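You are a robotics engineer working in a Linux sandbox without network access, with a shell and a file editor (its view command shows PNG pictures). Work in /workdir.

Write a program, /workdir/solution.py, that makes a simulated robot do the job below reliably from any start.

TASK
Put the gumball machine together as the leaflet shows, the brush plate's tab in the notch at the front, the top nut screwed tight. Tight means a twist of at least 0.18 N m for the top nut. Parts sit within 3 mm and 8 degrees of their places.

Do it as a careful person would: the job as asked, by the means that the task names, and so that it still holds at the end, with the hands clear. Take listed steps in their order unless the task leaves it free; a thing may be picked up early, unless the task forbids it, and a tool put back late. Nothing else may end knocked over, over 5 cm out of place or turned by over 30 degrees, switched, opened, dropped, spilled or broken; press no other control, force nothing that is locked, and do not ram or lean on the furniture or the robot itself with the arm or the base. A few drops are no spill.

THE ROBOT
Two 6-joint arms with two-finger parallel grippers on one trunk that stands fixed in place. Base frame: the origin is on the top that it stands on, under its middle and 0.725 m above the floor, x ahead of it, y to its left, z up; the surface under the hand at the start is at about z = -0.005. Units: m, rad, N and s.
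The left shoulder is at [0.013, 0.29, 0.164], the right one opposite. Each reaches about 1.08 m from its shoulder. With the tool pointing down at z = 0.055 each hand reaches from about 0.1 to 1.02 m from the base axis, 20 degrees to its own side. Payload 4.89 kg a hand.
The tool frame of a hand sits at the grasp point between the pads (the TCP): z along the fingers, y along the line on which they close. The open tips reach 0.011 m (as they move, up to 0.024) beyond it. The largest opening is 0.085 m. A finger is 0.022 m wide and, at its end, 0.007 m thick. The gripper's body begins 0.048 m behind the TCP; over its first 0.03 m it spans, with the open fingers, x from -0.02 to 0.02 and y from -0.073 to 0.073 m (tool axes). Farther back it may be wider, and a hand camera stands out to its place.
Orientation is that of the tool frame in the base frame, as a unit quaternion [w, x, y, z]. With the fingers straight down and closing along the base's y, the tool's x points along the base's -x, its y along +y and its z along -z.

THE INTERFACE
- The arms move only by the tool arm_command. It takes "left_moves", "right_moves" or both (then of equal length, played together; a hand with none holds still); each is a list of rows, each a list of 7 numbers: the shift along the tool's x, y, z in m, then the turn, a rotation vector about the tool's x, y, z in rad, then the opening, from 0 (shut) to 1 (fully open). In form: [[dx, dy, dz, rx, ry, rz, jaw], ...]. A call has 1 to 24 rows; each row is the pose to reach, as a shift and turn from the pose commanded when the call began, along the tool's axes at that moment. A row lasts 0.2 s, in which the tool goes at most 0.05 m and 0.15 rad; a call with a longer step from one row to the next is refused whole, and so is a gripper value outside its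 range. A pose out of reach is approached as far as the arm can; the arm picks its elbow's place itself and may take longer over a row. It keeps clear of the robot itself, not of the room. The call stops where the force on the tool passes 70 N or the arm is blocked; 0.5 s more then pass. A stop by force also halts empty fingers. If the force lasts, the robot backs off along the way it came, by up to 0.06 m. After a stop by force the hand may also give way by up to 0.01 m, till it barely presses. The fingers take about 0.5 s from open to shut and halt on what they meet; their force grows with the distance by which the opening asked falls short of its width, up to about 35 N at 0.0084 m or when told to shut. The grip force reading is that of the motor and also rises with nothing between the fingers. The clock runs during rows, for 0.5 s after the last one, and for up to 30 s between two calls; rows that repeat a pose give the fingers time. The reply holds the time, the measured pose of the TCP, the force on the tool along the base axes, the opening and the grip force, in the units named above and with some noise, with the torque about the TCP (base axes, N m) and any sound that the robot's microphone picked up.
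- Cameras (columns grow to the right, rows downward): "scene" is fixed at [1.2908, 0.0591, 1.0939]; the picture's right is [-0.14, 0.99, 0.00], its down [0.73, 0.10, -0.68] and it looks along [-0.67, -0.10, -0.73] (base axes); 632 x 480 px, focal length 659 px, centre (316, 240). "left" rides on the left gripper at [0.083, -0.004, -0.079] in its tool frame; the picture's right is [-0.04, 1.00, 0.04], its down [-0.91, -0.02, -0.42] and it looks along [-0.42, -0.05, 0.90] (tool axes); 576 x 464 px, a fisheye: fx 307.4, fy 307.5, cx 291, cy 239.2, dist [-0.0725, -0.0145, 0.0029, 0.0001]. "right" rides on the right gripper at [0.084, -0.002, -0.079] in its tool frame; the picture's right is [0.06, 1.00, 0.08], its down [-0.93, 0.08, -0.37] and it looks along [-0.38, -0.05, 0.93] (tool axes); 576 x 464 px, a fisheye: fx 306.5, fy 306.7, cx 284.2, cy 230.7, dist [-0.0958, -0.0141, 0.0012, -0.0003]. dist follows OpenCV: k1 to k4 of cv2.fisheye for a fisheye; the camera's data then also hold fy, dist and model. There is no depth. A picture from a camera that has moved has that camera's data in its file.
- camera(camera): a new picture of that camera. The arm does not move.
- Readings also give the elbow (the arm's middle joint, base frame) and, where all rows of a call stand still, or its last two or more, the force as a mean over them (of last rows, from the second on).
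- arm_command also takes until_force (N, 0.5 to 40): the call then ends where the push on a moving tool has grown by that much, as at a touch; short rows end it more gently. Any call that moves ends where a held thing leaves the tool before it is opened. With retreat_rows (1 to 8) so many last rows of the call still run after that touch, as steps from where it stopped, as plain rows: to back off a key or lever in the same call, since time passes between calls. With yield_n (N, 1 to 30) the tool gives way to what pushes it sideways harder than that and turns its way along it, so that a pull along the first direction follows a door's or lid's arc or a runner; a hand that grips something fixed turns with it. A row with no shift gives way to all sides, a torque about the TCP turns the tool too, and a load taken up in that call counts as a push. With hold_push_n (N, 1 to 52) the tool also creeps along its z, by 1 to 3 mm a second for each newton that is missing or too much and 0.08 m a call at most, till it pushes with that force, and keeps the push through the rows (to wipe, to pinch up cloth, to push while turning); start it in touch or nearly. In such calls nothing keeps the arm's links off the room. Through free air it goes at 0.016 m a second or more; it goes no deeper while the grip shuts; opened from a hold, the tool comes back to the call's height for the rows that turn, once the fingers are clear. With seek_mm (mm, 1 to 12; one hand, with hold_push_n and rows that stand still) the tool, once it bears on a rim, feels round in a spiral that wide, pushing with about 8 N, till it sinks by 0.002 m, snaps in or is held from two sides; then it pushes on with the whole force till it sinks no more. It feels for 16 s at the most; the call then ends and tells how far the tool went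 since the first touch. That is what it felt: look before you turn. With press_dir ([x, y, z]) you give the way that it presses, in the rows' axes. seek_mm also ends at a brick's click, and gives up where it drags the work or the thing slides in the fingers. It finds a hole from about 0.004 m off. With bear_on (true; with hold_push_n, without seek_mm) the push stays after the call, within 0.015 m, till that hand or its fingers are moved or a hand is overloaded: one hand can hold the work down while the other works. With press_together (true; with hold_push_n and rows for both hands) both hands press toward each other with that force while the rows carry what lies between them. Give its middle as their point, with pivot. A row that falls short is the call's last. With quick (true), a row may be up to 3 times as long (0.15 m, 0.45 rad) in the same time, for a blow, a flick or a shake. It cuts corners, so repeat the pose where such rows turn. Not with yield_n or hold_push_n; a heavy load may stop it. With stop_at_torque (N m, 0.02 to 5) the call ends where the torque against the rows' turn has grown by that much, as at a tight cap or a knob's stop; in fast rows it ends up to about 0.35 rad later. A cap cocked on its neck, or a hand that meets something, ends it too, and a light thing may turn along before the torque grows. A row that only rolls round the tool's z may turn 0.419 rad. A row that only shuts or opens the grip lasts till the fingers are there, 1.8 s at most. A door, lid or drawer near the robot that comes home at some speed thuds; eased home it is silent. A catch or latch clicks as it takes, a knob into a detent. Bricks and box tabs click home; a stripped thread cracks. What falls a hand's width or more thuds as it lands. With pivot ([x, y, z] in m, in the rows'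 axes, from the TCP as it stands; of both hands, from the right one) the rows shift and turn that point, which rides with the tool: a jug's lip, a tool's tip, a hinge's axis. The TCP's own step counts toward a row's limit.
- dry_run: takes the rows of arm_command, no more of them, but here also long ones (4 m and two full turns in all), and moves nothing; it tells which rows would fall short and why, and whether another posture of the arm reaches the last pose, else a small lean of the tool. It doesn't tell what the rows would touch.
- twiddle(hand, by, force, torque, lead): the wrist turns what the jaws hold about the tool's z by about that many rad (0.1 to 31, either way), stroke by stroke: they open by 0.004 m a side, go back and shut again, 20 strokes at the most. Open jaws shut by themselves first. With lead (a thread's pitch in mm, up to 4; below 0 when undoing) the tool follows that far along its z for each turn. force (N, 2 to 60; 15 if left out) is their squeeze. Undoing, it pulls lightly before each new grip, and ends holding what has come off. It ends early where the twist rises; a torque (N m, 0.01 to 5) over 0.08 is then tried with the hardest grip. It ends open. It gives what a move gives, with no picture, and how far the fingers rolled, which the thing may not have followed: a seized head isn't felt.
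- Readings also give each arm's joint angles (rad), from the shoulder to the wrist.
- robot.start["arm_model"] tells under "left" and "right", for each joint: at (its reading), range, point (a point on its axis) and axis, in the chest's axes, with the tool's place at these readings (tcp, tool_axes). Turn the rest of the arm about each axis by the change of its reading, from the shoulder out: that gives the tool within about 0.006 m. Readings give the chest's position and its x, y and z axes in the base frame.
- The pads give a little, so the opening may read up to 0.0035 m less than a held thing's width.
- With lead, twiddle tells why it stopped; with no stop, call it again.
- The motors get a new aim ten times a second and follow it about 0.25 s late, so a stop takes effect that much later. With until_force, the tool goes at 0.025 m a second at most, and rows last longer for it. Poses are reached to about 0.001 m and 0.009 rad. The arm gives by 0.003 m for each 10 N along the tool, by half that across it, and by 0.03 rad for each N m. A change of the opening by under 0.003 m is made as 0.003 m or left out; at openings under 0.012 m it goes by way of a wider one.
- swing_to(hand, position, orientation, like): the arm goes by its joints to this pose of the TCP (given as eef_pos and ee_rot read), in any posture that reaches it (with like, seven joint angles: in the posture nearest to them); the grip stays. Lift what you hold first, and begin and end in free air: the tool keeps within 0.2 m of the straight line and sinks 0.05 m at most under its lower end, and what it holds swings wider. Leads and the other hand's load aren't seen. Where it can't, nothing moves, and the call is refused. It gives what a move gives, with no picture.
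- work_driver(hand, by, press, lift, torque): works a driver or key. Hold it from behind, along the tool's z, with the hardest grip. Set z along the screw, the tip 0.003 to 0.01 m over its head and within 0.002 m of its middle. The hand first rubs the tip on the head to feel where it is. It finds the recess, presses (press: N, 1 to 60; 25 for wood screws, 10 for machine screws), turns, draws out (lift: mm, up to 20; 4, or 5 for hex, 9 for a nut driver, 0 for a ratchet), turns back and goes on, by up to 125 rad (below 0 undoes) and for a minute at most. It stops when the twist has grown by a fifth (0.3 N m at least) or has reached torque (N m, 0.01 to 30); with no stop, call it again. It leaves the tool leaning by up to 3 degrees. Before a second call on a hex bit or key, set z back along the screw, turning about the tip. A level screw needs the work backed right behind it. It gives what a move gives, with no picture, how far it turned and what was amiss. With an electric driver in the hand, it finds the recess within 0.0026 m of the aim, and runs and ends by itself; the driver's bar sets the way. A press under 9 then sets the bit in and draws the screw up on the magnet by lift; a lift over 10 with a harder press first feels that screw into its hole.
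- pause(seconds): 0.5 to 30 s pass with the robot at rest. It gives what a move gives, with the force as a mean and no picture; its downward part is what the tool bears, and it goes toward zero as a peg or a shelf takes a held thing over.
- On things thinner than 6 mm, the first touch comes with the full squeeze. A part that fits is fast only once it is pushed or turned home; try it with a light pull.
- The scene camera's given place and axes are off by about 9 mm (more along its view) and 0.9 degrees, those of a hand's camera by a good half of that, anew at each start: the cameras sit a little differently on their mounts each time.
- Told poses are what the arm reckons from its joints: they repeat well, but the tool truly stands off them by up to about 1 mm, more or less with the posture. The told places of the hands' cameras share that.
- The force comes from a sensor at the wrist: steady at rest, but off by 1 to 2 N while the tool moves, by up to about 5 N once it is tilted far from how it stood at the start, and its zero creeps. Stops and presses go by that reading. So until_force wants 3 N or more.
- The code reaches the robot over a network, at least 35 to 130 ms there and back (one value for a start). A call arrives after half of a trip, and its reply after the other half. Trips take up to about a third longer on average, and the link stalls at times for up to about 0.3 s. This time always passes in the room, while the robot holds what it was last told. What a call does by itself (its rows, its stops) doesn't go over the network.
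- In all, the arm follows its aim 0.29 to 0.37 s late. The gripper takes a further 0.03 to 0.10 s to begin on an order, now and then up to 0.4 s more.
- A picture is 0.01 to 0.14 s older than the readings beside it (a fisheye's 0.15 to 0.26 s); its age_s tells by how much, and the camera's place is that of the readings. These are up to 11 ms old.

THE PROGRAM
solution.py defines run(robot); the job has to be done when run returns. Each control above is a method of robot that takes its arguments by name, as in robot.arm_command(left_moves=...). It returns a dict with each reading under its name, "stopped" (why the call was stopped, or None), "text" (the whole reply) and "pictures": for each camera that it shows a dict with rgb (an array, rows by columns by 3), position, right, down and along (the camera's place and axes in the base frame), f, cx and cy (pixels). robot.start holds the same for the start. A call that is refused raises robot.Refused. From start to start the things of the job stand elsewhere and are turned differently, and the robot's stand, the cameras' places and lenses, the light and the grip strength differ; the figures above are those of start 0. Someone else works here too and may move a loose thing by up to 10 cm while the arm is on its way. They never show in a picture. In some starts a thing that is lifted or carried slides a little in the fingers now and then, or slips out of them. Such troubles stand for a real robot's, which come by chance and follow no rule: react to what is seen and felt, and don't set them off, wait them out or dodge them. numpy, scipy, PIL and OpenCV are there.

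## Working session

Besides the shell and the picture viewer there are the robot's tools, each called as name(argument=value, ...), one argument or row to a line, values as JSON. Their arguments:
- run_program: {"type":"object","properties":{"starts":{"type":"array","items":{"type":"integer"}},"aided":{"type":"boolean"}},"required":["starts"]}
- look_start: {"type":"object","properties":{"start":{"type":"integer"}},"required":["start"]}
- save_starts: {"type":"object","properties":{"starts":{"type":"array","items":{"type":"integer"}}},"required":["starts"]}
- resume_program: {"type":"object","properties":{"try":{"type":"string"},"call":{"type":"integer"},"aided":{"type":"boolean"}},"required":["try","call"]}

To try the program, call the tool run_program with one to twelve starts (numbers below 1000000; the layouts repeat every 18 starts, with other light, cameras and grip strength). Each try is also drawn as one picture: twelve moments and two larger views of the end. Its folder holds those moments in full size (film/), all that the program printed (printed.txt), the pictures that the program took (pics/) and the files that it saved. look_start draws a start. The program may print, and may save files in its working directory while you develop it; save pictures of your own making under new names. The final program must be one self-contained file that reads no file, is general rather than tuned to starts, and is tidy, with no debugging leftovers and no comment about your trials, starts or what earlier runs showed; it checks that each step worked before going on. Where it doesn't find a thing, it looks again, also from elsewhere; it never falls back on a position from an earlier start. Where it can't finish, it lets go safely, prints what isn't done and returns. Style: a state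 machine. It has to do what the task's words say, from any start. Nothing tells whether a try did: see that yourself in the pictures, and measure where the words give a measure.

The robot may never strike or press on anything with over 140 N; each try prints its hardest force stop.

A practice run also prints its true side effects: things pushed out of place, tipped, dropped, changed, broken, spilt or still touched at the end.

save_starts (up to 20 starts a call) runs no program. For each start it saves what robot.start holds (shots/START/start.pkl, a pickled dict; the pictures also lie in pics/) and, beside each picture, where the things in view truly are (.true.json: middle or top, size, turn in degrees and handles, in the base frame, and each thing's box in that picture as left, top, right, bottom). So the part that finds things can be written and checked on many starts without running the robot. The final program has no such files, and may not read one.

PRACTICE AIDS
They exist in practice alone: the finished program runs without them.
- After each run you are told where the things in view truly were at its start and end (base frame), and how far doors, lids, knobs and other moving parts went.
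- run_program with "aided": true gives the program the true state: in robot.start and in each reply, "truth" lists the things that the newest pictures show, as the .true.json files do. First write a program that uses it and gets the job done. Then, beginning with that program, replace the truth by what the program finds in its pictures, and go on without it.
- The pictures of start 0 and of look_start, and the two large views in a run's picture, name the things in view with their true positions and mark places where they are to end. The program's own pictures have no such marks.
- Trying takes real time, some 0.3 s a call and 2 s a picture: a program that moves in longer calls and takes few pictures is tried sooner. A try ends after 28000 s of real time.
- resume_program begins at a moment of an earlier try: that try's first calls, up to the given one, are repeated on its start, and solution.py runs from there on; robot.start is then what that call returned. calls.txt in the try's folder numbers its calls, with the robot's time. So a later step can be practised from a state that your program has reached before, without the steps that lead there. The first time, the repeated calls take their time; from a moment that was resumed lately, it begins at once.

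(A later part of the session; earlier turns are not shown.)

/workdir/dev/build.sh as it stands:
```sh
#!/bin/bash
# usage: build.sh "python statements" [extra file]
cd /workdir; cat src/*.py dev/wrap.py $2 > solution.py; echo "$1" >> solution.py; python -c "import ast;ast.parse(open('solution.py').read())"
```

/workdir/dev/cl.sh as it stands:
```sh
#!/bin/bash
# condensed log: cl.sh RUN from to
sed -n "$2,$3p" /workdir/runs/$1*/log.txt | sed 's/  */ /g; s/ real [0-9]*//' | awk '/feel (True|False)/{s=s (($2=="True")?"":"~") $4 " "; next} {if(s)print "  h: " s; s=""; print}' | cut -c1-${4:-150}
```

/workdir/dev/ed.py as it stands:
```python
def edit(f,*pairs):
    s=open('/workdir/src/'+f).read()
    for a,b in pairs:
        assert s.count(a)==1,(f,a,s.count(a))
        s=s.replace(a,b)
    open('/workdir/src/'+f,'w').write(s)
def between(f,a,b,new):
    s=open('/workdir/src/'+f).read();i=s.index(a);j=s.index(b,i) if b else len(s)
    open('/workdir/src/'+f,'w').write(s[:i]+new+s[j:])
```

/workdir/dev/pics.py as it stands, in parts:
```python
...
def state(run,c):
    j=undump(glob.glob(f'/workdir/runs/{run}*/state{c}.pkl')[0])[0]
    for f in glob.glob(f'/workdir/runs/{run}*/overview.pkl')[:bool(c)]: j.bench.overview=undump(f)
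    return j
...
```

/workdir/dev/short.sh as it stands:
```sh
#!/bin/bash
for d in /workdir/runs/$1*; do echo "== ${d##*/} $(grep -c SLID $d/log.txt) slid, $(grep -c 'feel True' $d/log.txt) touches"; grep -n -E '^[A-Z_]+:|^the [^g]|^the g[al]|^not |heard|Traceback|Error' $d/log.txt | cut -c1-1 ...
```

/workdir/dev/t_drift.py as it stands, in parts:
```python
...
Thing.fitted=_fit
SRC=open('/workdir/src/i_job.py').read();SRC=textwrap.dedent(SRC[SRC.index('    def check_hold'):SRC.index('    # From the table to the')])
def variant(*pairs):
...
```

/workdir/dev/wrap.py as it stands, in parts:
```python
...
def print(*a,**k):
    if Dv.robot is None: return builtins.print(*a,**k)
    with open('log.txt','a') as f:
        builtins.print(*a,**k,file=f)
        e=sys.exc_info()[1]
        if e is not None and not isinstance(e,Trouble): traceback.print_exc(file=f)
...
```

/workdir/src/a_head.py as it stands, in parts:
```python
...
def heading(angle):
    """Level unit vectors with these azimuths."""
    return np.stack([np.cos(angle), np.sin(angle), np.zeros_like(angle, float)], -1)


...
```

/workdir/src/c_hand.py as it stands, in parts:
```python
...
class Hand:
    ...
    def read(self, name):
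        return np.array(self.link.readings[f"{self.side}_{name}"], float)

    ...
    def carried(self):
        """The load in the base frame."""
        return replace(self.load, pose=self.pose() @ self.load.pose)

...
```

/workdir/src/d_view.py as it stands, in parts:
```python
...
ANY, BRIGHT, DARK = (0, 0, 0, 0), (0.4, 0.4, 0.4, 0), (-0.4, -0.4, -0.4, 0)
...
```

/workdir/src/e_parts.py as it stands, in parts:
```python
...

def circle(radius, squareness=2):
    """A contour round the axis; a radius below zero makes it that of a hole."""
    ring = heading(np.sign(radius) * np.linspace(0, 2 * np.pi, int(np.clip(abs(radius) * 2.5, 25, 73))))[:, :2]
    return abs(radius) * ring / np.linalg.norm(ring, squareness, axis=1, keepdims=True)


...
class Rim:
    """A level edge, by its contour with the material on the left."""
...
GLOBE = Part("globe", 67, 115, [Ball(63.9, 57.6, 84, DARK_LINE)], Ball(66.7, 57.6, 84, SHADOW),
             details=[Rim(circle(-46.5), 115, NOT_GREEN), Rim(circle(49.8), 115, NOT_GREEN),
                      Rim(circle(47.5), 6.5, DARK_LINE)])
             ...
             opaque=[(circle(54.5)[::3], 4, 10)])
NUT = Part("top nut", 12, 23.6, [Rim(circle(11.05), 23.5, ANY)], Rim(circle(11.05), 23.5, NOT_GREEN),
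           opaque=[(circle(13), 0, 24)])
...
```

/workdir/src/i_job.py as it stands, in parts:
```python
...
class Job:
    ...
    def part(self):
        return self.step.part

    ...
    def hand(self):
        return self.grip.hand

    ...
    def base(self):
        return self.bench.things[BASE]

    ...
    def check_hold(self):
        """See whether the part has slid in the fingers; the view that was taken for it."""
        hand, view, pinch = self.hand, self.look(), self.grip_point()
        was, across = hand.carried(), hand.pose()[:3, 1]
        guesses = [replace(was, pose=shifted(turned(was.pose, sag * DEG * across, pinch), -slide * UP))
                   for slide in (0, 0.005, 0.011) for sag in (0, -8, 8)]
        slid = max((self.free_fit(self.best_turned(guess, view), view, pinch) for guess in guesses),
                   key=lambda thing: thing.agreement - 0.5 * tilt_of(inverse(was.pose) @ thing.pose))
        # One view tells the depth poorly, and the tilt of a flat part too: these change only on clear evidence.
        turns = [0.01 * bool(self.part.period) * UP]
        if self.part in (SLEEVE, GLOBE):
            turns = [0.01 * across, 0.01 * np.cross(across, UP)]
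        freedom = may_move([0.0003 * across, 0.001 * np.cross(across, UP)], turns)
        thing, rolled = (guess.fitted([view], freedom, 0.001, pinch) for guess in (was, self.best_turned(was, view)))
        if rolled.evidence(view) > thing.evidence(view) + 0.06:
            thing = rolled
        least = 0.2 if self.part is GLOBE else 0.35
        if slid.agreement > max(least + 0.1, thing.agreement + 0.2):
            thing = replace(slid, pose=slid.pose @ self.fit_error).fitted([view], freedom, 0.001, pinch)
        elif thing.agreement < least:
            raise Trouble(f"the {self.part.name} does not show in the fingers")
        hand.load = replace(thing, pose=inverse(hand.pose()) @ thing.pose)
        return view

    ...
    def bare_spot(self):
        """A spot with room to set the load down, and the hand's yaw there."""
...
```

```bash
cd /workdir && python - <<'E'
exec(open('dev/ed.py').read())
edit('e_parts.py',
('def circle(radius, squareness=2):','def circle(radius, squareness=2, corners=25):'),
('ring = heading(np.sign(radius) * np.linspace(0, 2 * np.pi, int(np.clip(abs(radius) * 2.5, 25, 73))))[:, :2]',
 'ring = heading(np.sign(radius) * np.linspace(0, 2 * np.pi, int(np.clip(abs(radius) * 2.5, corners, 73))))[:, :2]'),
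('[Rim(circle(11.05), 23.5, ANY)], Rim','[Rim(circle(11.05, corners=73), 23.5, ANY)], Rim'))
edit('i_job.py',('least = 0.2 if self.part is GLOBE else 0.35','least = {GLOBE: 0.2, NUT: 0.3}.get(self.part, 0.35)'))
E
cat > /tmp/t.py <<'E'
exec(open('/workdir/dev/pics.py').read())
import os
print(sorted(int(f[5:-4]) for f in os.listdir('/workdir/runs/080_start696') if f.startswith('state')))
j=state('080_start696',690);print(j.state,j.part.name,j.hand.load is not None,j.setbacks)
t=time.time();print(j.bare_spot(),time.time()-t);print(j.base.position,j.hand.carried().position)
E
python /tmp/t.py; grep -n "call" runs/080_start704/log.txt | tail -30; sed -n 175,215p runs/080_start704/log.txt | cut -c1-170
```

```text
[0, 31, 39, 43, 51, 53, 56, 222, 223, 228, 231, 254, 257, 263, 269, 274, 282, 283, 288, 299, 307, 311, 319, 321, 324, 331, 334, 340, 348, 352, 360, 362, 365, 371, 374, 380, 386, 390, 398, 400, 403, 408, 411, 442, 448, 456, 460, 468, 470, 473, 540, 541, 546, 549, 616, 617, 625, 635, 642, 653, 659, 664, 672, 674, 677, 678, 679, 684, 687, 689, 690]
State.SET_DOWN globe True 4
(array([[ 0.2607, -0.9654,  0.    ,  0.4169],
       [ 0.9654,  0.2607,  0.    ,  0.0485],
       [ 0.    ,  0.    ,  1.    , -0.0018],
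       [ 0.    ,  0.    ,  0.    ,  1.    ]]), np.float64(1.4368599206721795)) 1.4441838264465332
[ 0.2811  0.3047 -0.0018] [0.2806 0.3045 0.2549]
148:[call 278 t 553 real 748] 4 NEXT
149:[call 278 t 553 real 748] 5 CHOOSE
151:[call 278 t 553 real 748] 5 SIGHT
153:[call 284 t 562 real 757] 5 APPROACH
156:[call 288 t 567 real 764] 5 GRASP
159:[call 296 t 576 real 775] 5 CARRY
161:[call 298 t 585 real 785] 5 AIM
165:[call 301 t 587 real 789] 5 LOWER
169:[call 306 t 596 real 812] 5 RELEASE
170:[call 309 t 600 real 818] 5 INSPECT
173:[call 315 t 607 real 826] 5 NEXT
174:[call 315 t 607 real 826] 6 CHOOSE
176:[call 315 t 607 real 828] 6 APPROACH
178:[call 321 t 631 real 847] 6 GRASP
182:[call 329 t 641 real 856] 6 RECOVER
183:[call 329 t 641 real 856] 6 SET_DOWN
187:[call 336 t 653 real 869] 6 SEEK
193:[call 349 t 688 real 906] 6 CHOOSE
195:[call 349 t 688 real 908] 6 APPROACH
198:[call 353 t 699 real 918] 6 GRASP
201:[call 361 t 708 real 927] 6 SET_DOWN
205:[call 362 t 714 real 933] 6 RECOVER
206:[call 367 t 720 real 938] 6 SEEK
228:[call 419 t 913 real 1151] 6 RECOVER
229:[call 419 t 913 real 1151] 6 SEEK
251:[call 471 t 1102 real 1350] 6 RECOVER
252:[call 471 t 1102 real 1350] 6 SEEK
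274:[call 520 t 1290 real 1552] 6 RECOVER
275:[call 520 t 1290 real 1552] 6 SEEK
276:[call 520 t 1290 real 1552] 6 FINISH
    grip left (36, -2) 0 yaws 158 502 room 19 [ 0.1585 -0.2812]
[call 315 t 607 real 828] 6 APPROACH
    fit top nut pic 91 agree 0.92 seen 1.00 shift [-1.4  0.9  0. ] yaw 0.0 true-est [ 0. -1. -0.] tall -0
[call 321 t 631 real 847] 6 GRASP
    fit top nut pic 92 agree 0.63 seen 0.73 shift [-0.2 -0.   0. ] yaw 0.0 true-est [ 0.  0. -0.] tall -0
    hold pic 93 agree 0.63 free 0.45 slide [0. 0. 0.] turn [0. 0. 0.] true-est [ 1. -0. -0.] tall -0
GRASP: the top nut does not show in the fingers
[call 329 t 641 real 856] 6 RECOVER
[call 329 t 641 real 856] 6 SET_DOWN
    route [[0.27, -0.28, 0.04, -3.53], [0.27, -0.28, 0.04, -3.53]]
    hold pic 94 agree 0.45 free 0.45 slide [0.  0.1 0. ] turn [ 0. -0.  0.] true-est [ 1. -1. -1.] tall +1
    feel True h 0.1 df [-0.3 -0.4  1.5]
[call 336 t 653 real 869] 6 SEEK
    fit lid pic 96 agree 0.73 seen 1.92 shift [-0.8  0.3 -1.2] yaw 0.0 true-est [-1. -0.  0.] tall -0
    find top nut pic 96 False
    find top nut pic 96 False
    find top nut pic 97 ('0.92', 0.0, array([ 0.2678, -0.2825,  0.0125]), array([0., 0., 1.]), 'true-est [-1. -0. -0.] tall -0')
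    find top nut pic 99 ('0.92', 0.0, array([ 0.2675, -0.2828,  0.0125]), array([0., 0., 1.]), 'true-est [-0. -0. -0.] tall -0')
[call 349 t 688 real 906] 6 CHOOSE
    grip left (36, -2) 0 yaws 262 427 room 13 [ 0.1577 -0.2809]
[call 349 t 688 real 908] 6 APPROACH
    fit top nut pic 100 agree 0.91 seen 1.00 shift [ 0.2 -0.5  0. ] yaw 0.0 true-est [-1.  0. -0.] tall -0
    fit top nut pic 101 agree 0.71 seen 1.00 shift [-0.3 -0.   0. ] yaw 0.0 true-est [-0.  0. -0.] tall -0
[call 353 t 699 real 918] 6 GRASP
    fit top nut pic 102 agree 0.74 seen 0.77 shift [ 0.6 -0.   0. ] yaw 0.0 true-est [ 0.  0. -0.] tall -0
    hold pic 103 agree 0.60 free 0.75 slide [-0.3 -0.  -0.2] turn [-0. -0. -0.] true-est [-0.  1. -0.] tall -1
[call 361 t 708 real 927] 6 SET_DOWN
    route planner
    ! 362 stopped in row 19 (left hand): the held thing left the tool; the commanded pose is now the measured one
SET_DOWN: the top nut slipped out of the fingers
[call 362 t 714 real 933] 6 RECOVER
[call 367 t 720 real 938] 6 SEEK
    fit lid pic 105 agree 0.76 seen 2.00 shift [ 0.5 -1.1  0.1] yaw 0.0 true-est [-1.  1. -1.] tall -0
    find top nut pic 105 ('0.74', 90, array([ 0.1172, -0.2291,  0.0127]), array([-0.9435,  0.3314,  0.    ]), 'true-est [-5.  0. -2.] tall +17 yaw -135')
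    find top nut pic 105 ('0.74', 90, array([ 0.1172, -0.2291,  0.0127]), array([-0.9435,  0.3314,  0.    ]), 'true-est [-5.  0. -2.] tall +17 yaw -135')
    find top nut pic 107 False
    find top nut pic 107 False
    find top nut pic 108 False
    find top nut pic 109 False
    find top nut pic 110 False
    find top nut pic 111 False
```

```bash
cd /workdir && dev/build.sh "Dv.resume=('080_start704',367)" && tail -2 solution.py
```

```text
Job.sits=sits
Dv.resume=('080_start704',367)
```

resume_program(
  try="080_start704",
  call=367,
  aided=true,
)

```text
start 704: the program ran to its end; ended at 1422 s after 170 calls; force stops 0; side effects: none; picture: runs/081_start704/film.png
truly, at the start (base frame, m): candy wheel middle [0.556, -0.26, 0.014], turned 133.0 degrees; brush plate middle [0.311, -0.02, 0.008], turned -138.0 degrees; rod sleeve middle [0.516, -0.036, 0.043], turned -104.0 degrees; gasket middle [0.782, -0.4, 0.003], turned 8.0 degrees; globe middle [0.165, 0.069, 0.062], turned -151.0 degrees; gumball machine lid middle [0.503, -0.401, 0.016], turned 33.0 degrees; top nut middle [0.267, -0.283, 0.012], turned -42.0 degrees; leaflet middle [0.361, -0.572, 0.131], turned 146.0 degrees; gumball machine base middle [0.381, -0.187, 0.124], turned 163.0 degrees
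truly, at the end (base frame, m): candy wheel middle [0.379, -0.193, 0.092], turned 159.0 degrees; brush plate middle [0.385, -0.177, 0.098], turned 162.0 degrees; rod sleeve middle [0.38, -0.193, 0.152], turned -115.0 degrees; gasket middle [0.381, -0.193, 0.081], turned 22.0 degrees; globe middle [0.38, -0.193, 0.148], turned 166.0 degrees; gumball machine lid middle [0.38, -0.193, 0.221], turned 74.0 degrees; top nut middle [0.203, -0.395, 0.012], turned -19.0 degrees
```

```bash
cd /workdir && dev/cl.sh 081_start704 1 140 190 | grep -v 'False$'
```

```text
[call 367 t 720] 6 SEEK
 fit lid pic 105 agree 0.75 seen 2.00 shift [ 0.4 -0.6 0.1] yaw 0.0 true-est [-1. 0. -1.] tall -0
 find top nut pic 105 ('0.82', 70, array([ 0.1141, -0.228 , 0.0118]), array([-0.8977, 0.2777, 0.342 ]), 'true-est [-2. -1. -1.] tall +17 yaw -137')
 find top nut pic 105 ('0.82', 70, array([ 0.1141, -0.228 , 0.0118]), array([-0.8977, 0.2777, 0.342 ]), 'true-est [-2. -1. -1.] tall +17 yaw -137')
 find top nut pic 107 ('0.58', 70, array([ 0.1126, -0.2281, 0.0118]), array([-0.8823, 0.3234, 0.342 ]), 'true-est [-1. -1. -1.] tall +17 yaw -134')
[call 377 t 752] 6 CHOOSE
 grip left (58, np.float64(-1.1582238131305083)) 0 yaws -20 45 room 33 [ 0.1126 -0.2281]
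[call 377 t 752] 6 APPROACH
 fit top nut pic 108 agree 0.44 seen 1.00 shift [ 1.1 -0.4 0. ] yaw 2.8 true-est [-2. 0. -1.] tall +17 yaw -137
[call 379 t 760] 6 GRASP
[call 383 t 768] 6 STAND_UP
 ! 384 stopped in row 5 (left hand): the held thing left the tool; the commanded pose is now the measured one
STAND_UP: the top nut slipped out of the fingers
[call 384 t 770] 6 RECOVER
[call 389 t 776] 6 SEEK
 fit lid pic 110 agree 0.75 seen 2.00 shift [ 0.1 -0.1 0.2] yaw 0.0 true-est [-1. 0. -1.] tall -0
 find top nut pic 110 ('0.81', 70, array([ 0.1211, -0.2293, 0.0118]), array([-0.8554, 0.3889, 0.342 ]), 'true-est [-3. -1. -1.] tall +17 yaw -135')
 find top nut pic 110 ('0.81', 70, array([ 0.1211, -0.2293, 0.0118]), array([-0.8554, 0.3889, 0.342 ]), 'true-est [-3. -1. -1.] tall +17 yaw -135')
 find top nut pic 112 ('0.64', 70, array([ 0.1199, -0.2296, 0.0118]), array([-0.8676, 0.3609, 0.342 ]), 'true-est [-2. -0. -1.] tall +17 yaw -136')
[call 399 t 807] 6 CHOOSE
 grip left (52, np.float64(-3.0445524571644818)) 0 yaws -23 45 room 24 [ 0.1199 -0.2296]
[call 399 t 807] 6 APPROACH
 fit top nut pic 113 agree 0.45 seen 1.00 shift [ 0.8 -0.5 0. ] yaw 1.1 true-est [-3. 0. -1.] tall +17 yaw -138
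[call 401 t 816] 6 GRASP
[call 405 t 823] 6 STAND_UP
[call 406 t 825] 6 SET_DOWN
 route [[0.13, -0.23, 0.05, -0.39], [0.13, -0.23, 0.16, -0.39], [0.12, -0.23, 0.16, 0.79], [0.12, -0.23, 0.04, 0.79], [0.12, -0.23, 0.04, 0.79]]
 ! 409 heard: thud
 ! 409 stopped in row 10 (left hand): the held thing left the tool; the commanded pose is now the measured one
SET_DOWN: the top nut slipped out of the fingers
[call 409 t 836] 6 RECOVER
[call 414 t 842] 6 SEEK
 fit lid pic 115 agree 0.75 seen 2.00 shift [ 0.2 0.4 -0.7] yaw 0.0 true-est [-1. -0. -0.] tall -0
 find top nut pic 115 ('0.60', 90, array([ 0.2051, -0.3934, 0.0127]), array([0.3922, 0.9199, 0. ]), 'true-est [-2. -2. -1.] tall +13 yaw -176')
 find top nut pic 115 ('0.60', 90, array([ 0.2051, -0.3934, 0.0127]), array([0.3922, 0.9199, 0. ]), 'true-est [-2. -2. -1.] tall +13 yaw -176')
SEEK: not found: top nut
[call 470 t 1109] 6 RECOVER
[call 470 t 1109] 6 SEEK
 fit lid pic 136 agree 0.75 seen 2.00 shift [-0.3 -0.4 -0.1] yaw 0.0 true-est [-1. 0. -1.] tall -0
 find top nut pic 138 ('0.62', 90, array([ 0.2054, -0.3939, 0.0127]), array([0.374 , 0.9274, 0. ]), 'true-est [-2. -1. -1.] tall +13 yaw -177')
 find top nut pic 140 ('0.57', 90, array([ 0.203 , -0.3933, 0.0127]), array([0.4043, 0.9146, 0. ]), 'true-est [ 0. -2. -1.] tall +13 yaw -175')
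[call 485 t 1170] 6 CHOOSE
CHOOSE: no hand can stand the top nut up
 grip left (52, np.float64(-3.0445524571644818)) 0 yaws -23 45 room 24 [ 0.1199 -0.2296]
[call 485 t 1170] 6 RECOVER
[call 485 t 1170] 6 SEEK
 fit lid pic 142 agree 0.73 seen 2.00 shift [-0.4 0.5 -0.8] yaw 0.0 true-est [-1. -0. -0.] tall -0
SEEK: not found: top nut
[call 535 t 1406] 6 RECOVER
[call 535 t 1406] 6 SEEK
[call 535 t 1406] 6 FINISH
not fitted: top nut
```

```bash
cd /workdir && for c in 381 382 383 384 403 404 405 406 407 408 409; do awk -v c=$c '$1=="---"{f=($2==c)} f' runs/081_start704/replies.txt | grep -E '^---|left_(eef|width|force|grasp)|stopped|heard' | tr '\n' ' ' | cut -c1-330; echo; done; ls runs/081_start704/film; rm -f /tmp/v.png; python dev/pics.py 081_start704 107 108 113 115 138 140
```

```text
--- 381 arm_command {} left_eef_pos: [0.1056, -0.2259, 0.0551] left_force: [-0.4, 0.4, 0.2] left_width: 0.042 left_grasp_force: 0.0 

--- 382 arm_command {'until_force': 4} left_eef_pos: [0.1064, -0.2253, 0.0298] left_force: [-0.1, 1.0, 0.6] left_width: 0.042 left_grasp_force: 0.1 

--- 383 arm_command {} left_eef_pos: [0.1063, -0.2252, 0.0299] left_force: [0.1, 0.8, 0.9] left_width: 0.0268 left_grasp_force: 23.3 

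--- 384 arm_command {} left_eef_pos: [0.1061, -0.225, 0.0677] left_force: [-0.4, 0.5, -0.3] left_width: 0.0 left_grasp_force: 19.5 stopped in row 5 (left hand): the held thing left the tool; the commanded pose is now the measured one 

--- 403 arm_command {} left_eef_pos: [0.112, -0.2264, 0.0554] left_force: [0.0, 0.4, 1.2] left_width: 0.0424 left_grasp_force: 0.0 

--- 404 arm_command {'until_force': 4} left_eef_pos: [0.1118, -0.2265, 0.0308] left_force: [-0.1, 0.4, 0.9] left_width: 0.0424 left_grasp_force: 0.0 

--- 405 arm_command {} left_eef_pos: [0.1118, -0.226, 0.0309] left_force: [-0.3, -0.8, 3.2] left_width: 0.0268 left_grasp_force: 24.0 

--- 406 arm_command {} left_eef_pos: [0.112, -0.226, 0.0708] left_force: [-0.7, 0.2, -0.9] left_width: 0.0268 left_grasp_force: 23.9 

--- 407 arm_command {} left_eef_pos: [0.1447, -0.2397, 0.1871] left_force: [-2.3, 3.1, -1.2] left_width: 0.0264 left_grasp_force: 23.7 

--- 408 arm_command {} left_eef_pos: [0.1312, -0.219, 0.1878] left_force: [-0.7, 3.9, 0.6] left_width: 0.0264 left_grasp_force: 23.7 

--- 409 arm_command {} left_eef_pos: [0.1302, -0.2193, 0.0706] left_force: [-1.0, 3.9, 1.5] left_width: 0.0 left_grasp_force: 19.5 heard: thud stopped in row 10 (left hand): the held thing left the tool; the commanded pose is now the measured one 

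00_0s.png
01_46s.png
02_114s.png
03_168s.png
04_235s.png
05_331s.png
06_510s.png
07_707s.png
08_927s.png
09_1087s.png
10_1276s.png
11_1422s.png
```

View /tmp/v.png

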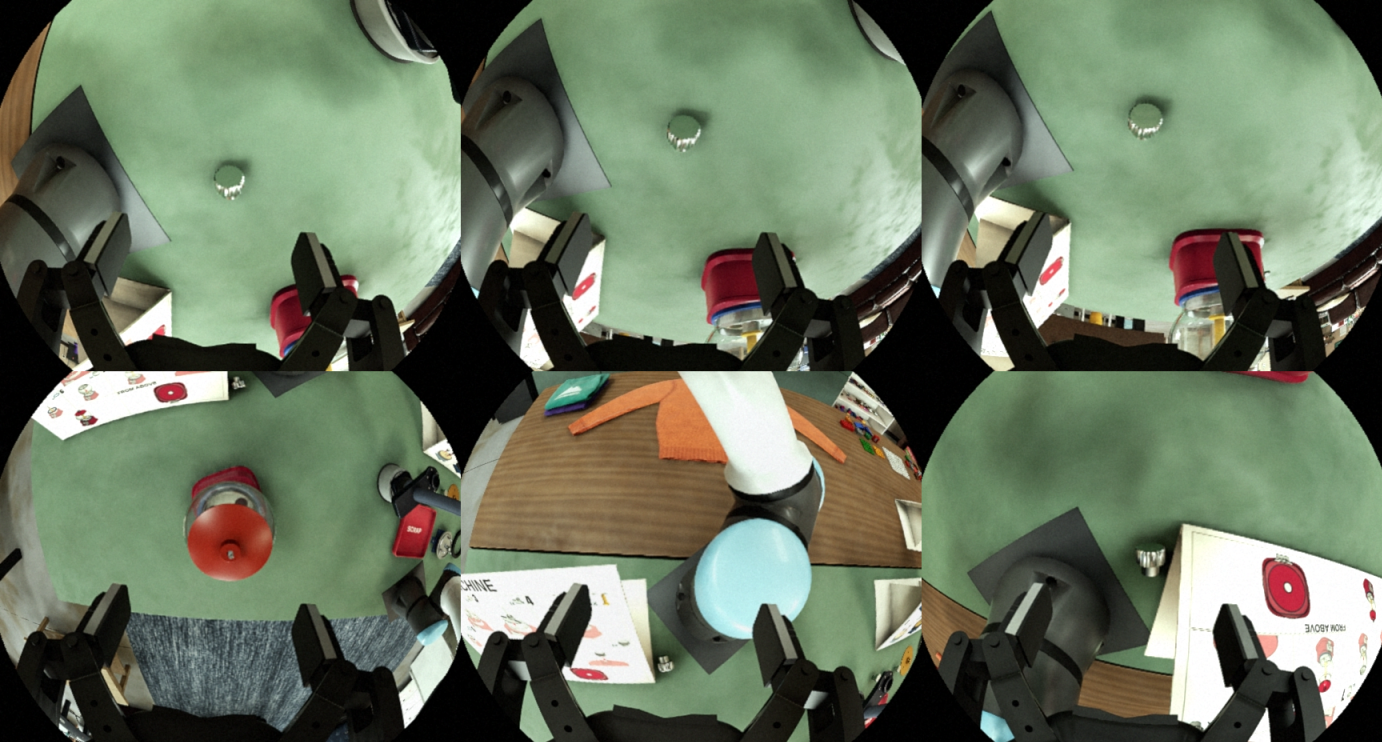

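```bash
cd /workdir && cp -r src bak/src_081 && dev/build.sh "" && tail -2 solution.py
```

```text
Job.sits=sits
```

run_program(
  starts=[696,707,708,709,710,711,712,713,714,715,716,717],
  aided=true,
)

```text
start 696: the program ran to its end; ended at 867 s after 370 calls; force stops 0; side effects: none; picture: runs/082_start696/film.png
truly, at the start (base frame, m): candy wheel middle [0.253, 0.481, 0.013], turned 106.0 degrees; brush plate middle [0.22, 0.115, 0.008], turned -93.0 degrees; rod sleeve middle [0.36, 0.407, 0.04], turned 86.0 degrees; gasket middle [0.245, 0.655, 0.003], turned -143.0 degrees; globe middle [0.198, -0.024, 0.057], turned 178.0 degrees; gumball machine lid middle [0.42, 0.256, 0.015], turned 175.0 degrees; top nut middle [0.319, 0.195, 0.011], turned -151.0 degrees; thumb nut middle [0.41, -0.24, 0.012], turned 148.0 degrees; gumball machine base middle [0.274, 0.303, 0.114], turned -79.0 degrees; thumb nut middle [0.43, -0.293, 0.012], turned -171.0 degrees; leaflet middle [0.562, 0.599, 0.141], turned -85.0 degrees
truly, at the end (base frame, m): candy wheel middle [0.281, 0.304, 0.085], turned 40.0 degrees; brush plate middle [0.266, 0.301, 0.091], turned -80.0 degrees; rod sleeve middle [0.28, 0.304, 0.14], turned 70.0 degrees; gasket middle [0.281, 0.304, 0.075], turned 141.0 degrees; globe middle [0.28, 0.303, 0.137], turned -117.0 degrees; gumball machine lid middle [0.28, 0.304, 0.204], turned -178.0 degrees; top nut middle [0.28, 0.304, 0.231], turned 113.0 degrees

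start 707: the program ran to its end; ended at 898 s after 396 calls; force stops 0; side effects: none; picture: runs/082_start707/film.png
truly, at the start (base frame, m): candy wheel middle [0.668, -0.478, 0.012], turned 141.0 degrees; brush plate middle [0.293, -0.071, 0.007], turned 40.0 degrees; rod sleeve middle [0.536, 0.017, 0.038], turned 91.0 degrees; gasket middle [0.685, -0.123, 0.002], turned -39.0 degrees; globe middle [0.151, 0.11, 0.056], turned 91.0 degrees; gumball machine lid middle [0.537, -0.339, 0.014], turned 11.0 degrees; top nut middle [0.251, -0.171, 0.01], turned 138.0 degrees; leaflet middle [0.376, -0.553, 0.137], turned 146.0 degrees; gumball machine base middle [0.393, -0.158, 0.111], turned 164.0 degrees
truly, at the end (base frame, m): candy wheel middle [0.392, -0.164, 0.082], turned 160.0 degrees; brush plate middle [0.397, -0.148, 0.088], turned 163.0 degrees; rod sleeve middle [0.392, -0.164, 0.136], turned 75.0 degrees; gasket middle [0.393, -0.164, 0.072], turned -38.0 degrees; globe middle [0.393, -0.164, 0.133], turned 47.0 degrees; gumball machine lid middle [0.392, -0.164, 0.198], turned 35.0 degrees; top nut middle [0.392, -0.164, 0.225], turned 16.0 degrees; gumball machine base middle [0.393, -0.158, 0.111], turned 164.0 degrees; leaflet middle [-0.395, 0.054, 0.137], turned 140.0 degrees; thumb nut middle [-0.213, 0.161, 0.012], turned 86.0 degrees; thumb nut middle [-0.16, 0.113, 0.012], turned 31.0 degrees; thumb nut middle [-0.117, 0.075, 0.012], turned 68.0 degrees; clamp plate middle [-0.297, 0.218, 0.006], turned 140.0 degrees

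start 708: the program ran to its end; ended at 1341 s after 555 calls; force stops 0; side effects: none; picture: runs/082_start708/film.png
truly, at the start (base frame, m): candy wheel middle [0.766, -0.24, 0.008], turned 168.0 degrees; brush plate middle [0.643, 0.028, 0.003], turned -16.0 degrees; rod sleeve middle [0.777, -0.092, 0.034], turned 170.0 degrees; gasket middle [0.573, -0.559, -0.002], turned 88.0 degrees; globe middle [0.666, 0.158, 0.052], turned -12.0 degrees; gumball machine lid middle [0.606, -0.377, 0.01], turned 14.0 degrees; top nut middle [0.443, -0.095, 0.006], turned 174.0 degrees; gumball machine base middle [0.623, -0.177, 0.108], turned 103.0 degrees; thumb nut middle [0.512, 0.372, 0.008], turned -56.0 degrees; scrap tray middle [0.664, 0.387, 0.006], turned 75.0 degrees; thumb nut middle [0.523, 0.438, 0.008], turned 44.0 degrees; leaflet middle [0.291, -0.401, 0.123], turned 91.0 degrees
truly, at the end (base frame, m): candy wheel middle [0.617, -0.178, 0.078], turned -16.0 degrees; brush plate middle [0.632, -0.175, 0.085], turned 104.0 degrees; rod sleeve middle [0.617, -0.178, 0.133], turned 163.0 degrees; gasket middle [0.617, -0.179, 0.069], turned 105.0 degrees; globe middle [0.617, -0.179, 0.13], turned -42.0 degrees; gumball machine lid middle [0.617, -0.179, 0.196], turned 67.0 degrees; top nut middle [0.617, -0.178, 0.223], turned -70.0 degrees; leaflet middle [0.291, -0.401, 0.123], turned 91.0 degrees

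start 709: the program ran to its end; ended at 1096 s after 454 calls; force stops 0; side effects: none; picture: runs/082_start709/film.png
truly, at the start (base frame, m): candy wheel middle [0.471, 0.114, 0.008], turned -160.0 degrees; rod sleeve middle [0.38, -0.009, 0.034], turned -150.0 degrees; gasket middle [-0.02, -0.168, -0.002], turned -37.0 degrees; globe middle [0.569, 0.221, 0.051], turned -57.0 degrees; gumball machine lid middle [0.207, 0.298, 0.01], turned 108.0 degrees; top nut middle [0.388, 0.221, 0.006], turned -72.0 degrees; scrap tray middle [0.639, 0.536, 0.007], turned 38.0 degrees; thumb nut middle [0.528, 0.587, 0.008], turned -75.0 degrees; thumb nut middle [0.573, 0.626, 0.008], turned -80.0 degrees; thumb nut middle [0.631, 0.674, 0.008], turned -95.0 degrees
truly, at the end (base frame, m): candy wheel middle [0.269, 0.092, 0.078], turned -138.0 degrees; brush plate middle [0.284, 0.095, 0.084], turned 101.0 degrees; rod sleeve middle [0.269, 0.092, 0.132], turned -134.0 degrees; gasket middle [0.269, 0.093, 0.068], turned -53.0 degrees; globe middle [0.268, 0.091, 0.128], turned -51.0 degrees; gumball machine lid middle [0.269, 0.092, 0.194], turned 93.0 degrees; top nut middle [0.269, 0.092, 0.221], turned 108.0 degrees; gumball machine base middle [0.274, 0.094, 0.107], turned 102.0 degrees

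start 710: the program ran to its end; ended at 829 s after 343 calls; force stops 0; side effects: none; picture: runs/082_start710/film.png
truly, at the start (base frame, m): candy wheel middle [0.16, 0.651, 0.004], turned -121.0 degrees; brush plate middle [0.198, 0.315, -0.001], turned -176.0 degrees; rod sleeve middle [0.257, 0.852, 0.031], turned -130.0 degrees; gasket middle [0.159, 0.846, -0.006], turned -106.0 degrees; globe middle [0.158, 0.148, 0.049], turned -172.0 degrees; gumball machine lid middle [0.34, 0.686, 0.006], turned 154.0 degrees; top nut middle [0.342, 0.241, 0.002], turned 68.0 degrees; thumb nut middle [0.404, -0.049, 0.004], turned 157.0 degrees; thumb nut middle [0.415, -0.099, 0.004], turned -180.0 degrees; scrap tray middle [0.241, -0.058, 0.004], turned -83.0 degrees; thumb nut middle [0.406, -0.164, 0.004], turned 179.0 degrees; leaflet middle [0.593, -0.246, 0.122], turned -91.0 degrees; leaflet middle [0.568, 0.791, 0.122], turned -104.0 degrees
truly, at the end (base frame, m): candy wheel middle [0.264, 0.473, 0.077], turned -111.0 degrees; brush plate middle [0.25, 0.479, 0.083], turned -112.0 degrees; rod sleeve middle [0.264, 0.474, 0.133], turned -147.0 degrees; gasket middle [0.265, 0.475, 0.067], turned -107.0 degrees; globe middle [0.263, 0.473, 0.129], turned -84.0 degrees; gumball machine lid middle [0.263, 0.474, 0.198], turned 171.0 degrees; top nut middle [0.264, 0.474, 0.226], turned -57.0 degrees; gumball machine base middle [0.258, 0.476, 0.107], turned -112.0 degrees

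start 711: the program ran to its end; ended at 1037 s after 402 calls; force stops 0; side effects: none; picture: runs/082_start711/film.png
truly, at the start (base frame, m): candy wheel middle [0.321, -0.019, 0.006], turned -38.0 degrees; brush plate middle [0.539, -0.08, 0.0], turned 128.0 degrees; rod sleeve middle [0.531, -0.503, 0.035], turned 107.0 degrees; gasket middle [0.701, -0.483, -0.005], turned 106.0 degrees; globe middle [0.203, 0.046, 0.054], turned 154.0 degrees; gumball machine lid middle [0.552, -0.335, 0.008], turned -60.0 degrees; top nut middle [0.26, -0.27, 0.004], turned 37.0 degrees; leaflet middle [0.394, -0.552, 0.118], turned 133.0 degrees; gumball machine base middle [0.408, -0.214, 0.115], turned 140.0 degrees
truly, at the end (base frame, m): candy wheel middle [0.403, -0.219, 0.083], turned -100.0 degrees; brush plate middle [0.414, -0.207, 0.089], turned 140.0 degrees; rod sleeve middle [0.403, -0.219, 0.142], turned 144.0 degrees; gasket middle [0.404, -0.219, 0.072], turned 137.0 degrees; globe middle [0.403, -0.22, 0.139], turned 109.0 degrees; gumball machine lid middle [0.403, -0.22, 0.211], turned -46.0 degrees; top nut middle [0.404, -0.219, 0.241], turned -33.0 degrees; scrap tray middle [0.071, 0.189, 0.004], turned 122.0 degrees

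start 712: the program ran to its end; ended at 981 s after 416 calls; force stops 0; side effects: none; picture: runs/082_start712/film.png
truly, at the start (base frame, m): candy wheel middle [0.824, -0.325, 0.015], turned -128.0 degrees; brush plate middle [0.696, 0.003, 0.009], turned -176.0 degrees; rod sleeve middle [0.416, -0.477, 0.045], turned -154.0 degrees; gasket middle [0.637, -0.533, 0.004], turned -130.0 degrees; globe middle [0.738, 0.166, 0.065], turned 2.0 degrees; gumball machine lid middle [0.581, -0.351, 0.017], turned -46.0 degrees; top nut middle [0.466, 0.051, 0.013], turned -118.0 degrees; gumball machine base middle [0.623, -0.164, 0.129], turned 32.0 degrees; leaflet middle [0.274, -0.419, 0.135], turned 86.0 degrees; scrap tray middle [0.66, 0.365, 0.012], turned 94.0 degrees; thumb nut middle [0.502, 0.376, 0.013], turned -6.0 degrees
truly, at the end (base frame, m): candy wheel middle [0.62, -0.158, 0.096], turned 152.0 degrees; brush plate middle [0.63, -0.173, 0.103], turned 32.0 degrees; rod sleeve middle [0.62, -0.158, 0.158], turned -116.0 degrees; gasket middle [0.619, -0.159, 0.084], turned -121.0 degrees; globe middle [0.618, -0.159, 0.154], turned -20.0 degrees; gumball machine lid middle [0.619, -0.158, 0.23], turned -24.0 degrees; top nut middle [0.62, -0.158, 0.261], turned 110.0 degrees; leaflet middle [0.274, -0.419, 0.135], turned 86.0 degrees

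start 713: the program ran to its end; ended at 1058 s after 448 calls; force stops 0; side effects: none; picture: runs/082_start713/film.png
truly, at the start (base frame, m): candy wheel middle [0.785, -0.389, 0.013], turned 82.0 degrees; brush plate middle [0.716, -0.132, 0.007], turned 140.0 degrees; rod sleeve middle [0.678, -0.449, 0.041], turned -48.0 degrees; gasket middle [0.583, -0.579, 0.002], turned -88.0 degrees; globe middle [0.623, 0.093, 0.06], turned 6.0 degrees; gumball machine lid middle [0.539, -0.447, 0.015], turned 3.0 degrees; top nut middle [0.619, -0.14, 0.011], turned 78.0 degrees; gumball machine base middle [0.598, -0.25, 0.121], turned 89.0 degrees; thumb nut middle [0.502, 0.285, 0.012], turned 11.0 degrees; scrap tray middle [0.679, 0.296, 0.011], turned 81.0 degrees; leaflet middle [0.288, -0.438, 0.133], turned 94.0 degrees; thumb nut middle [0.493, 0.355, 0.012], turned 18.0 degrees
truly, at the end (base frame, m): candy wheel middle [0.592, -0.25, 0.089], turned -29.0 degrees; brush plate middle [0.609, -0.25, 0.096], turned 88.0 degrees; rod sleeve middle [0.592, -0.25, 0.149], turned -69.0 degrees; gasket middle [0.592, -0.249, 0.079], turned -54.0 degrees; globe middle [0.591, -0.25, 0.145], turned -33.0 degrees; gumball machine lid middle [0.592, -0.25, 0.217], turned 31.0 degrees; top nut middle [0.592, -0.25, 0.247], turned -99.0 degrees; leaflet middle [0.288, -0.438, 0.133], turned 94.0 degrees; gumball machine base middle [0.598, -0.25, 0.121], turned 89.0 degrees

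start 714: the program ran to its end; ended at 883 s after 369 calls; force stops 0; side effects: none; picture: runs/082_start714/film.png
truly, at the start (base frame, m): candy wheel middle [0.253, 0.481, 0.013], turned 106.0 degrees; brush plate middle [0.22, 0.116, 0.008], turned -93.0 degrees; rod sleeve middle [0.359, 0.407, 0.04], turned 86.0 degrees; gasket middle [0.245, 0.655, 0.003], turned -143.0 degrees; globe middle [0.198, -0.024, 0.057], turned 178.0 degrees; gumball machine lid middle [0.42, 0.256, 0.015], turned 175.0 degrees; top nut middle [0.318, 0.195, 0.011], turned -151.0 degrees; gumball machine base middle [0.274, 0.303, 0.114], turned -79.0 degrees; leaflet middle [0.562, 0.599, 0.141], turned -85.0 degrees
truly, at the end (base frame, m): candy wheel middle [0.28, 0.305, 0.085], turned 41.0 degrees; brush plate middle [0.265, 0.301, 0.091], turned -81.0 degrees; rod sleeve middle [0.28, 0.304, 0.14], turned 70.0 degrees; gasket middle [0.28, 0.305, 0.075], turned 141.0 degrees; globe middle [0.28, 0.303, 0.137], turned -114.0 degrees; gumball machine lid middle [0.28, 0.304, 0.204], turned -179.0 degrees; top nut middle [0.28, 0.304, 0.231], turned 116.0 degrees

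start 715: the program ran to its end; ended at 922 s after 366 calls; force stops 0; side effects: none; picture: runs/082_start715/film.png
truly, at the start (base frame, m): candy wheel middle [0.84, -0.054, 0.011], turned -133.0 degrees; brush plate middle [0.806, 0.057, 0.006], turned -89.0 degrees; rod sleeve middle [0.821, -0.338, 0.037], turned 127.0 degrees; gasket middle [0.727, -0.433, 0.001], turned 24.0 degrees; globe middle [0.634, 0.244, 0.055], turned 49.0 degrees; gumball machine lid middle [0.613, -0.285, 0.013], turned -1.0 degrees; top nut middle [0.642, 0.066, 0.009], turned 135.0 degrees; leaflet middle [0.403, -0.401, 0.132], turned 92.0 degrees; scrap tray middle [0.653, 0.456, 0.009], turned 71.0 degrees; gumball machine base middle [0.653, -0.078, 0.111], turned 82.0 degrees; thumb nut middle [0.438, 0.446, 0.011], turned 8.0 degrees; thumb nut middle [0.449, 0.501, 0.011], turned -36.0 degrees
truly, at the end (base frame, m): candy wheel middle [0.647, -0.077, 0.082], turned -158.0 degrees; brush plate middle [0.662, -0.078, 0.088], turned 83.0 degrees; rod sleeve middle [0.647, -0.076, 0.136], turned 148.0 degrees; gasket middle [0.648, -0.076, 0.072], turned 52.0 degrees; globe middle [0.647, -0.077, 0.133], turned 34.0 degrees; gumball machine lid middle [0.647, -0.076, 0.2], turned 18.0 degrees; top nut middle [0.647, -0.077, 0.227], turned -177.0 degrees; leaflet middle [0.403, -0.401, 0.132], turned 92.0 degrees

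start 716: the program ran to its end; ended at 1032 s after 472 calls; force stops 0; side effects: none; picture: runs/082_start716/film.png
truly, at the start (base frame, m): candy wheel middle [0.131, -0.277, 0.008], turned 150.0 degrees; brush plate middle [0.231, -0.104, 0.002], turned 4.0 degrees; rod sleeve middle [0.258, -0.392, 0.037], turned 134.0 degrees; gasket middle [0.413, -0.405, -0.003], turned 110.0 degrees; globe middle [0.175, 0.105, 0.056], turned 54.0 degrees; gumball machine lid middle [0.565, -0.251, 0.01], turned -44.0 degrees; top nut middle [0.149, -0.125, 0.006], turned 37.0 degrees; leaflet middle [0.272, -0.65, 0.132], turned 132.0 degrees; gumball machine base middle [0.321, -0.209, 0.118], turned 130.0 degrees
truly, at the end (base frame, m): candy wheel middle [0.316, -0.214, 0.085], turned 10.0 degrees; brush plate middle [0.329, -0.203, 0.092], turned 130.0 degrees; rod sleeve middle [0.316, -0.213, 0.145], turned 179.0 degrees; gasket middle [0.316, -0.213, 0.074], turned 141.0 degrees; globe middle [0.316, -0.214, 0.142], turned -1.0 degrees; gumball machine lid middle [0.316, -0.214, 0.215], turned -37.0 degrees; top nut middle [0.316, -0.213, 0.245], turned -159.0 degrees

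start 717: the program ran to its end; ended at 2031 s after 794 calls; force stops 0; side effects: none; picture: runs/082_start717/film.png
truly, at the start (base frame, m): candy wheel middle [0.435, 0.321, 0.011], turned -13.0 degrees; brush plate middle [0.187, 0.288, 0.005], turned -14.0 degrees; rod sleeve middle [0.295, 0.557, 0.04], turned 67.0 degrees; gasket middle [0.397, 0.773, 0.0], turned -30.0 degrees; globe middle [0.282, 0.103, 0.059], turned -64.0 degrees; gumball machine lid middle [0.451, 0.548, 0.013], turned 163.0 degrees; top nut middle [0.424, 0.236, 0.009], turned 136.0 degrees; gumball machine base middle [0.307, 0.416, 0.121], turned -115.0 degrees; leaflet middle [0.652, 0.539, 0.134], turned -101.0 degrees; thumb nut middle [0.417, -0.15, 0.009], turned -151.0 degrees; thumb nut middle [0.398, -0.195, 0.009], turned -155.0 degrees; scrap tray middle [0.279, -0.144, 0.008], turned -100.0 degrees; thumb nut middle [0.398, -0.267, 0.009], turned 141.0 degrees
truly, at the end (base frame, m): candy wheel middle [0.314, 0.413, 0.089], turned 5.0 degrees; brush plate middle [0.298, 0.42, 0.096], turned -115.0 degrees; rod sleeve middle [0.313, 0.413, 0.149], turned 33.0 degrees; gasket middle [0.312, 0.413, 0.078], turned -52.0 degrees; globe middle [0.313, 0.413, 0.146], turned -4.0 degrees; gumball machine lid middle [0.313, 0.413, 0.219], turned 147.0 degrees; top nut middle [0.313, 0.413, 0.249], turned 169.0 degrees; gumball machine base middle [0.307, 0.416, 0.121], turned -115.0 degrees
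```

```bash
cd /workdir && dev/short.sh 082; grep -c leant runs/082*/replies.txt | grep -v ':0'
```

```text
== 082_start696 0 slid, 17 touches
== 082_start707 0 slid, 39 touches
== 082_start708 2 slid, 18 touches
162:CARRY: the lid slipped out of the fingers
207:CARRY: the top nut slipped out of the fingers
237:STAND_UP: the top nut slipped out of the fingers
284:the top nut is not where it was
== 082_start709 4 slid, 18 touches
188:CARRY: the top nut slipped out of the fingers
== 082_start710 0 slid, 14 touches
== 082_start711 0 slid, 16 touches
170:the top nut is not where it was
== 082_start712 0 slid, 28 touches
== 082_start713 0 slid, 36 touches
== 082_start714 0 slid, 14 touches
== 082_start715 1 slid, 13 touches
122:the globe is not where it was
== 082_start716 3 slid, 49 touches
14:    ! 54 heard: thud
16:CARRY: the candy wheel slipped out of the fingers
106:LOWER: the brush plate does not go down to its seat
== 082_start717 6 slid, 32 touches
15:CARRY: the candy wheel slipped out of the fingers
73:    ! 152 heard: thud
75:CARRY: the brush plate slipped out of the fingers
185:LOWER: the globe met nothing at its seat
231:the top nut is not where it was
283:    ! 524 heard: thud
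285:CARRY: the top nut slipped out of the fingers
297:the top nut is not where it was
304:the top nut is not where it was
314:STAND_UP: the top nut slipped out of the fingers
348:SET_DOWN: the top nut slipped out of the fingers
```

```bash
cd /workdir && for f in runs/0[5-8]*/log.txt; do awk -v f=${f:5:14} '/ grip /{g=$0} /fit top nut/{t=$0} /\] 6 STAND_UP/{getline n; getline m; gsub(/np.float64|  +/,"",g); sub(/.*agree/,"",t); print f, substr(g,1,60), "|", t, "|", (n m ~ /slipped|left the tool/) ? "SLIP" : "ok"}' $f; done | cut -c1-230; dev/cl.sh 082_start717 168 200
```

```text
076_start613/l grip left (45, (-5.056349186104047)) 0 yaws 30 60 room 44 [  |  0.88 seen 1.00 shift [-0.6  0.3  0. ] yaw 0.0 true-est [ 1.  0. -1.] tall -0 | ok
076_start613/l grip left (58, (-1.1582238131305083)) 0 yaws 59 45 room 15 [ |  0.65 seen 1.00 shift [ 0.2 -2.2  0. ] yaw -2.9 true-est [-0.  3. -0.] tall +13 yaw -0 | ok
076_start620/l grip left (-45, (-5.056349186104047)) 0 yaws 0 45 room 26 [0 |  0.94 seen 1.00 shift [0.3 0.2 0. ] yaw 0.0 true-est [ 4. -0. -1.] tall -0 | ok
076_start620/l grip right (-45, (-5.056349186104047)) 0 yaws 43 15 room 38  |  0.83 seen 1.00 shift [ 0.9 -0.6  0. ] yaw 3.0 true-est [-1. -0. -0.] tall +7 yaw -2 | ok
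081_start704/l grip left (58, (-1.1582238131305083)) 0 yaws -20 45 room 33  |  0.44 seen 1.00 shift [ 1.1 -0.4  0. ] yaw 2.8 true-est [-2.  0. -1.] tall +17 yaw -137 | SLIP
081_start704/l grip left (52, (-3.0445524571644818)) 0 yaws -23 45 room 24  |  0.45 seen 1.00 shift [ 0.8 -0.5  0. ] yaw 1.1 true-est [-3.  0. -1.] tall +17 yaw -138 | ok
082_start708/l grip right (48, 0) 0 yaws 116 116 room 9 [ 0.4254 -0.1788] |  0.74 seen 1.00 shift [2.2 0.6 0. ] yaw -2.8 true-est [-2.  0.  1.] tall +9 yaw -178 | ok
082_start708/l grip right (45, (-5.056349186104047)) 0 yaws 108 120 room 19 |  0.62 seen 1.00 shift [-0.1 -1.3  0. ] yaw 0.2 true-est [-1.  2. -0.] tall +12 yaw -174 | SLIP
082_start708/l grip right (-45, (-5.056349186104047)) 0 yaws -30 300 room 1 |  0.86 seen 1.00 shift [0.1 0.1 0. ] yaw 0.0 true-est [-0. -0. -0.] tall +0 | ok
082_start708/l grip right (58, (-1.1582238131305083)) 0 yaws 120 105 room 6 |  0.67 seen 1.00 shift [ 0.8 -0.8  0. ] yaw -1.2 true-est [-2.  2. -0.] tall +12 yaw 175 | ok
082_start709/l grip right (-38, (-6.836236579347883)) 0 yaws 30 30 room 27  |  0.81 seen 1.00 shift [ 0.1 -0.   0. ] yaw 0.0 true-est [-1.  0. -0.] tall -0 | ok
082_start709/l grip right (-38, (-6.836236579347883)) 0 yaws 31 30 room 44  |  0.69 seen 1.00 shift [0.3 0.8 0. ] yaw -3.5 true-est [-2.  1.  1.] tall +8 yaw -18 | ok
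082_start717/l grip right (-32, (-8.15705811544137)) 0 yaws -23 0 room 22 [ |  0.81 seen 1.00 shift [ 0.8 -0.7  0. ] yaw 1.3 true-est [-0. -1. -2.] tall +18 yaw 49 | ok
082_start717/l grip right (45, (-5.056349186104047)) 0 yaws -0 330 room 67  |  0.31 seen 1.00 shift [-5.3  1.7  0. ] yaw 5.1 true-est [ 4. -1. -2.] tall +18 yaw -176 | SLIP
082_start717/l grip right (48, 0) 0 yaws 62 122 room 26 [0.0602 0.1081] |  0.74 seen 1.00 shift [-0.4  0.9  0. ] yaw -0.1 true-est [-2. -1. -2.] tall +4 yaw -98 | ok
082_start717/l grip right (-45, (-5.056349186104047)) 0 yaws 35 330 room 44 |  0.72 seen 1.00 shift [1.7 0.5 0. ] yaw -0.7 true-est [-1. -1. -2.] tall +14 yaw -173 | ok
082_start717/l grip left (45, (-5.056349186104047)) 0 yaws 29 330 room 25 [ |  0.45 seen 1.00 shift [-2.3  1.8  0. ] yaw 3.1 true-est [ 2. -0. -2.] tall +19 yaw -27 | ok
 grip left (42, -1) -1 yaws 315 375 room 82 
[call 320 t 694] 4 SIGHT
 fit base pic 94 agree 0.74 seen 2.00 shift [-1.5 -1. 0.5] yaw 0.3 true-est [ 1. 1. -2.] tall +0 yaw 0
[call 326 t 704] 4 APPROACH
 fit globe pic 95 agree 0.71 seen 0.83 shift [-1.2 0.1 0. ] yaw 0.0 true-est [ 0. -1. -2.] tall +0
 fit globe pic 96 agree 0.54 seen 0.82 shift [-0.3 -1.2 0. ] yaw 0.0 true-est [ 0. 1. -2.] tall +0
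[call 330 t 711] 4 GRASP
 hold pic 98 agree 0.78 free 0.78 slide [ 0.3 -0.1 0.2] turn [-0. -0.3 -0. ] true-est [ 1. -0. 0.] tall +3
[call 338 t 720] 4 CARRY
 route [[0.28, 0.1, 0.04, -0.78], [0.29, 0.22, 0.04, 0.26], [0.29, 0.22, 0.28, 0.26], [0.31, 0.41, 0.28, 0.26]]
[call 340 t 731] 4 AIM
 SLID pic 99 agree 0.44 free 0.42 slide [-9.8 -0.5 10.8] turn [ 1.9 -1.2 1.7] true-est [ 1. -0. 6.] tall +9
 fit base pic 99 agree 0.78 seen 0.66 shift [0.2 0.6 0. ] yaw 0.3 true-est [ 1. 0. -2.] tall +0 yaw 0
 hold pic 100 agree 0.42 free 0.42 slide [0. 0.1 0.6] turn [ 0.3 -0. 0.3] true-est [ 2. -0. 7.] tall +6
[call 344 t 734] 4 LOWER
 hold pic 101 agree 0.33 free 0.47 slide [ 0.4 0.3 -0.2] turn [-0.3 -0. -0.3] true-est [ 2. -1. 6.] tall +3
  h: ~72.1 
LOWER: the globe met nothing at its seat
[call 349 t 748] 4 RETRY
[call 350 t 756] 4 SIGHT
 fit base pic 104 agree 0.64 seen 2.00 shift [ 0.7 -0.3 0.4] yaw -0.1 true-est [ 1. 1. -2.] tall +0 yaw 0
[call 355 t 763] 4 AIM
 SLID pic 105 agree 0.55 free 0.53 slide [ 2.7 -0.4 -6. ] turn [0.3 0.3 0.3] true-est [0. 0. 0.] tall +7
 fit base pic 105 agree 0.81 seen 1.00 shift [ 0.1 -0.1 0. ] yaw -0.1 true-est [ 1. 1. -2.] tall +0 yaw 1
 hold pic 106 agree 0.52 free 0.51 slide [-0.2 0.6 0.5] turn [ 0.4 -0.1 0.3] true-est [0. 0. 1.] tall +3
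[call 358 t 765] 4 LOWER
 hold pic 107 agree 0.46 free 0.47 slide [-0.9 -0.4 -0.5] turn [0.2 1. 0.2] true-est [0. 1. 1.] tall +3
  h: 76.6 
[call 363 t 779] 4 RELEASE
[call 366 t 783] 4 INSPECT
 fit base pic 110 agree 0.77 seen 2.94 shift [-0.3 0.3 -1.4] yaw 0.8 true-est [ 1. 1. -0.] tall +0 yaw -0
 sits True globe pic 110 agree 0.47 seen 2.9 off [0.4 0.1 1.9] tilt 0.0 yaw -0.0 true-est [ 1. 0. -1.] tall +0
[call 372 t 789] 4 NEXT
```

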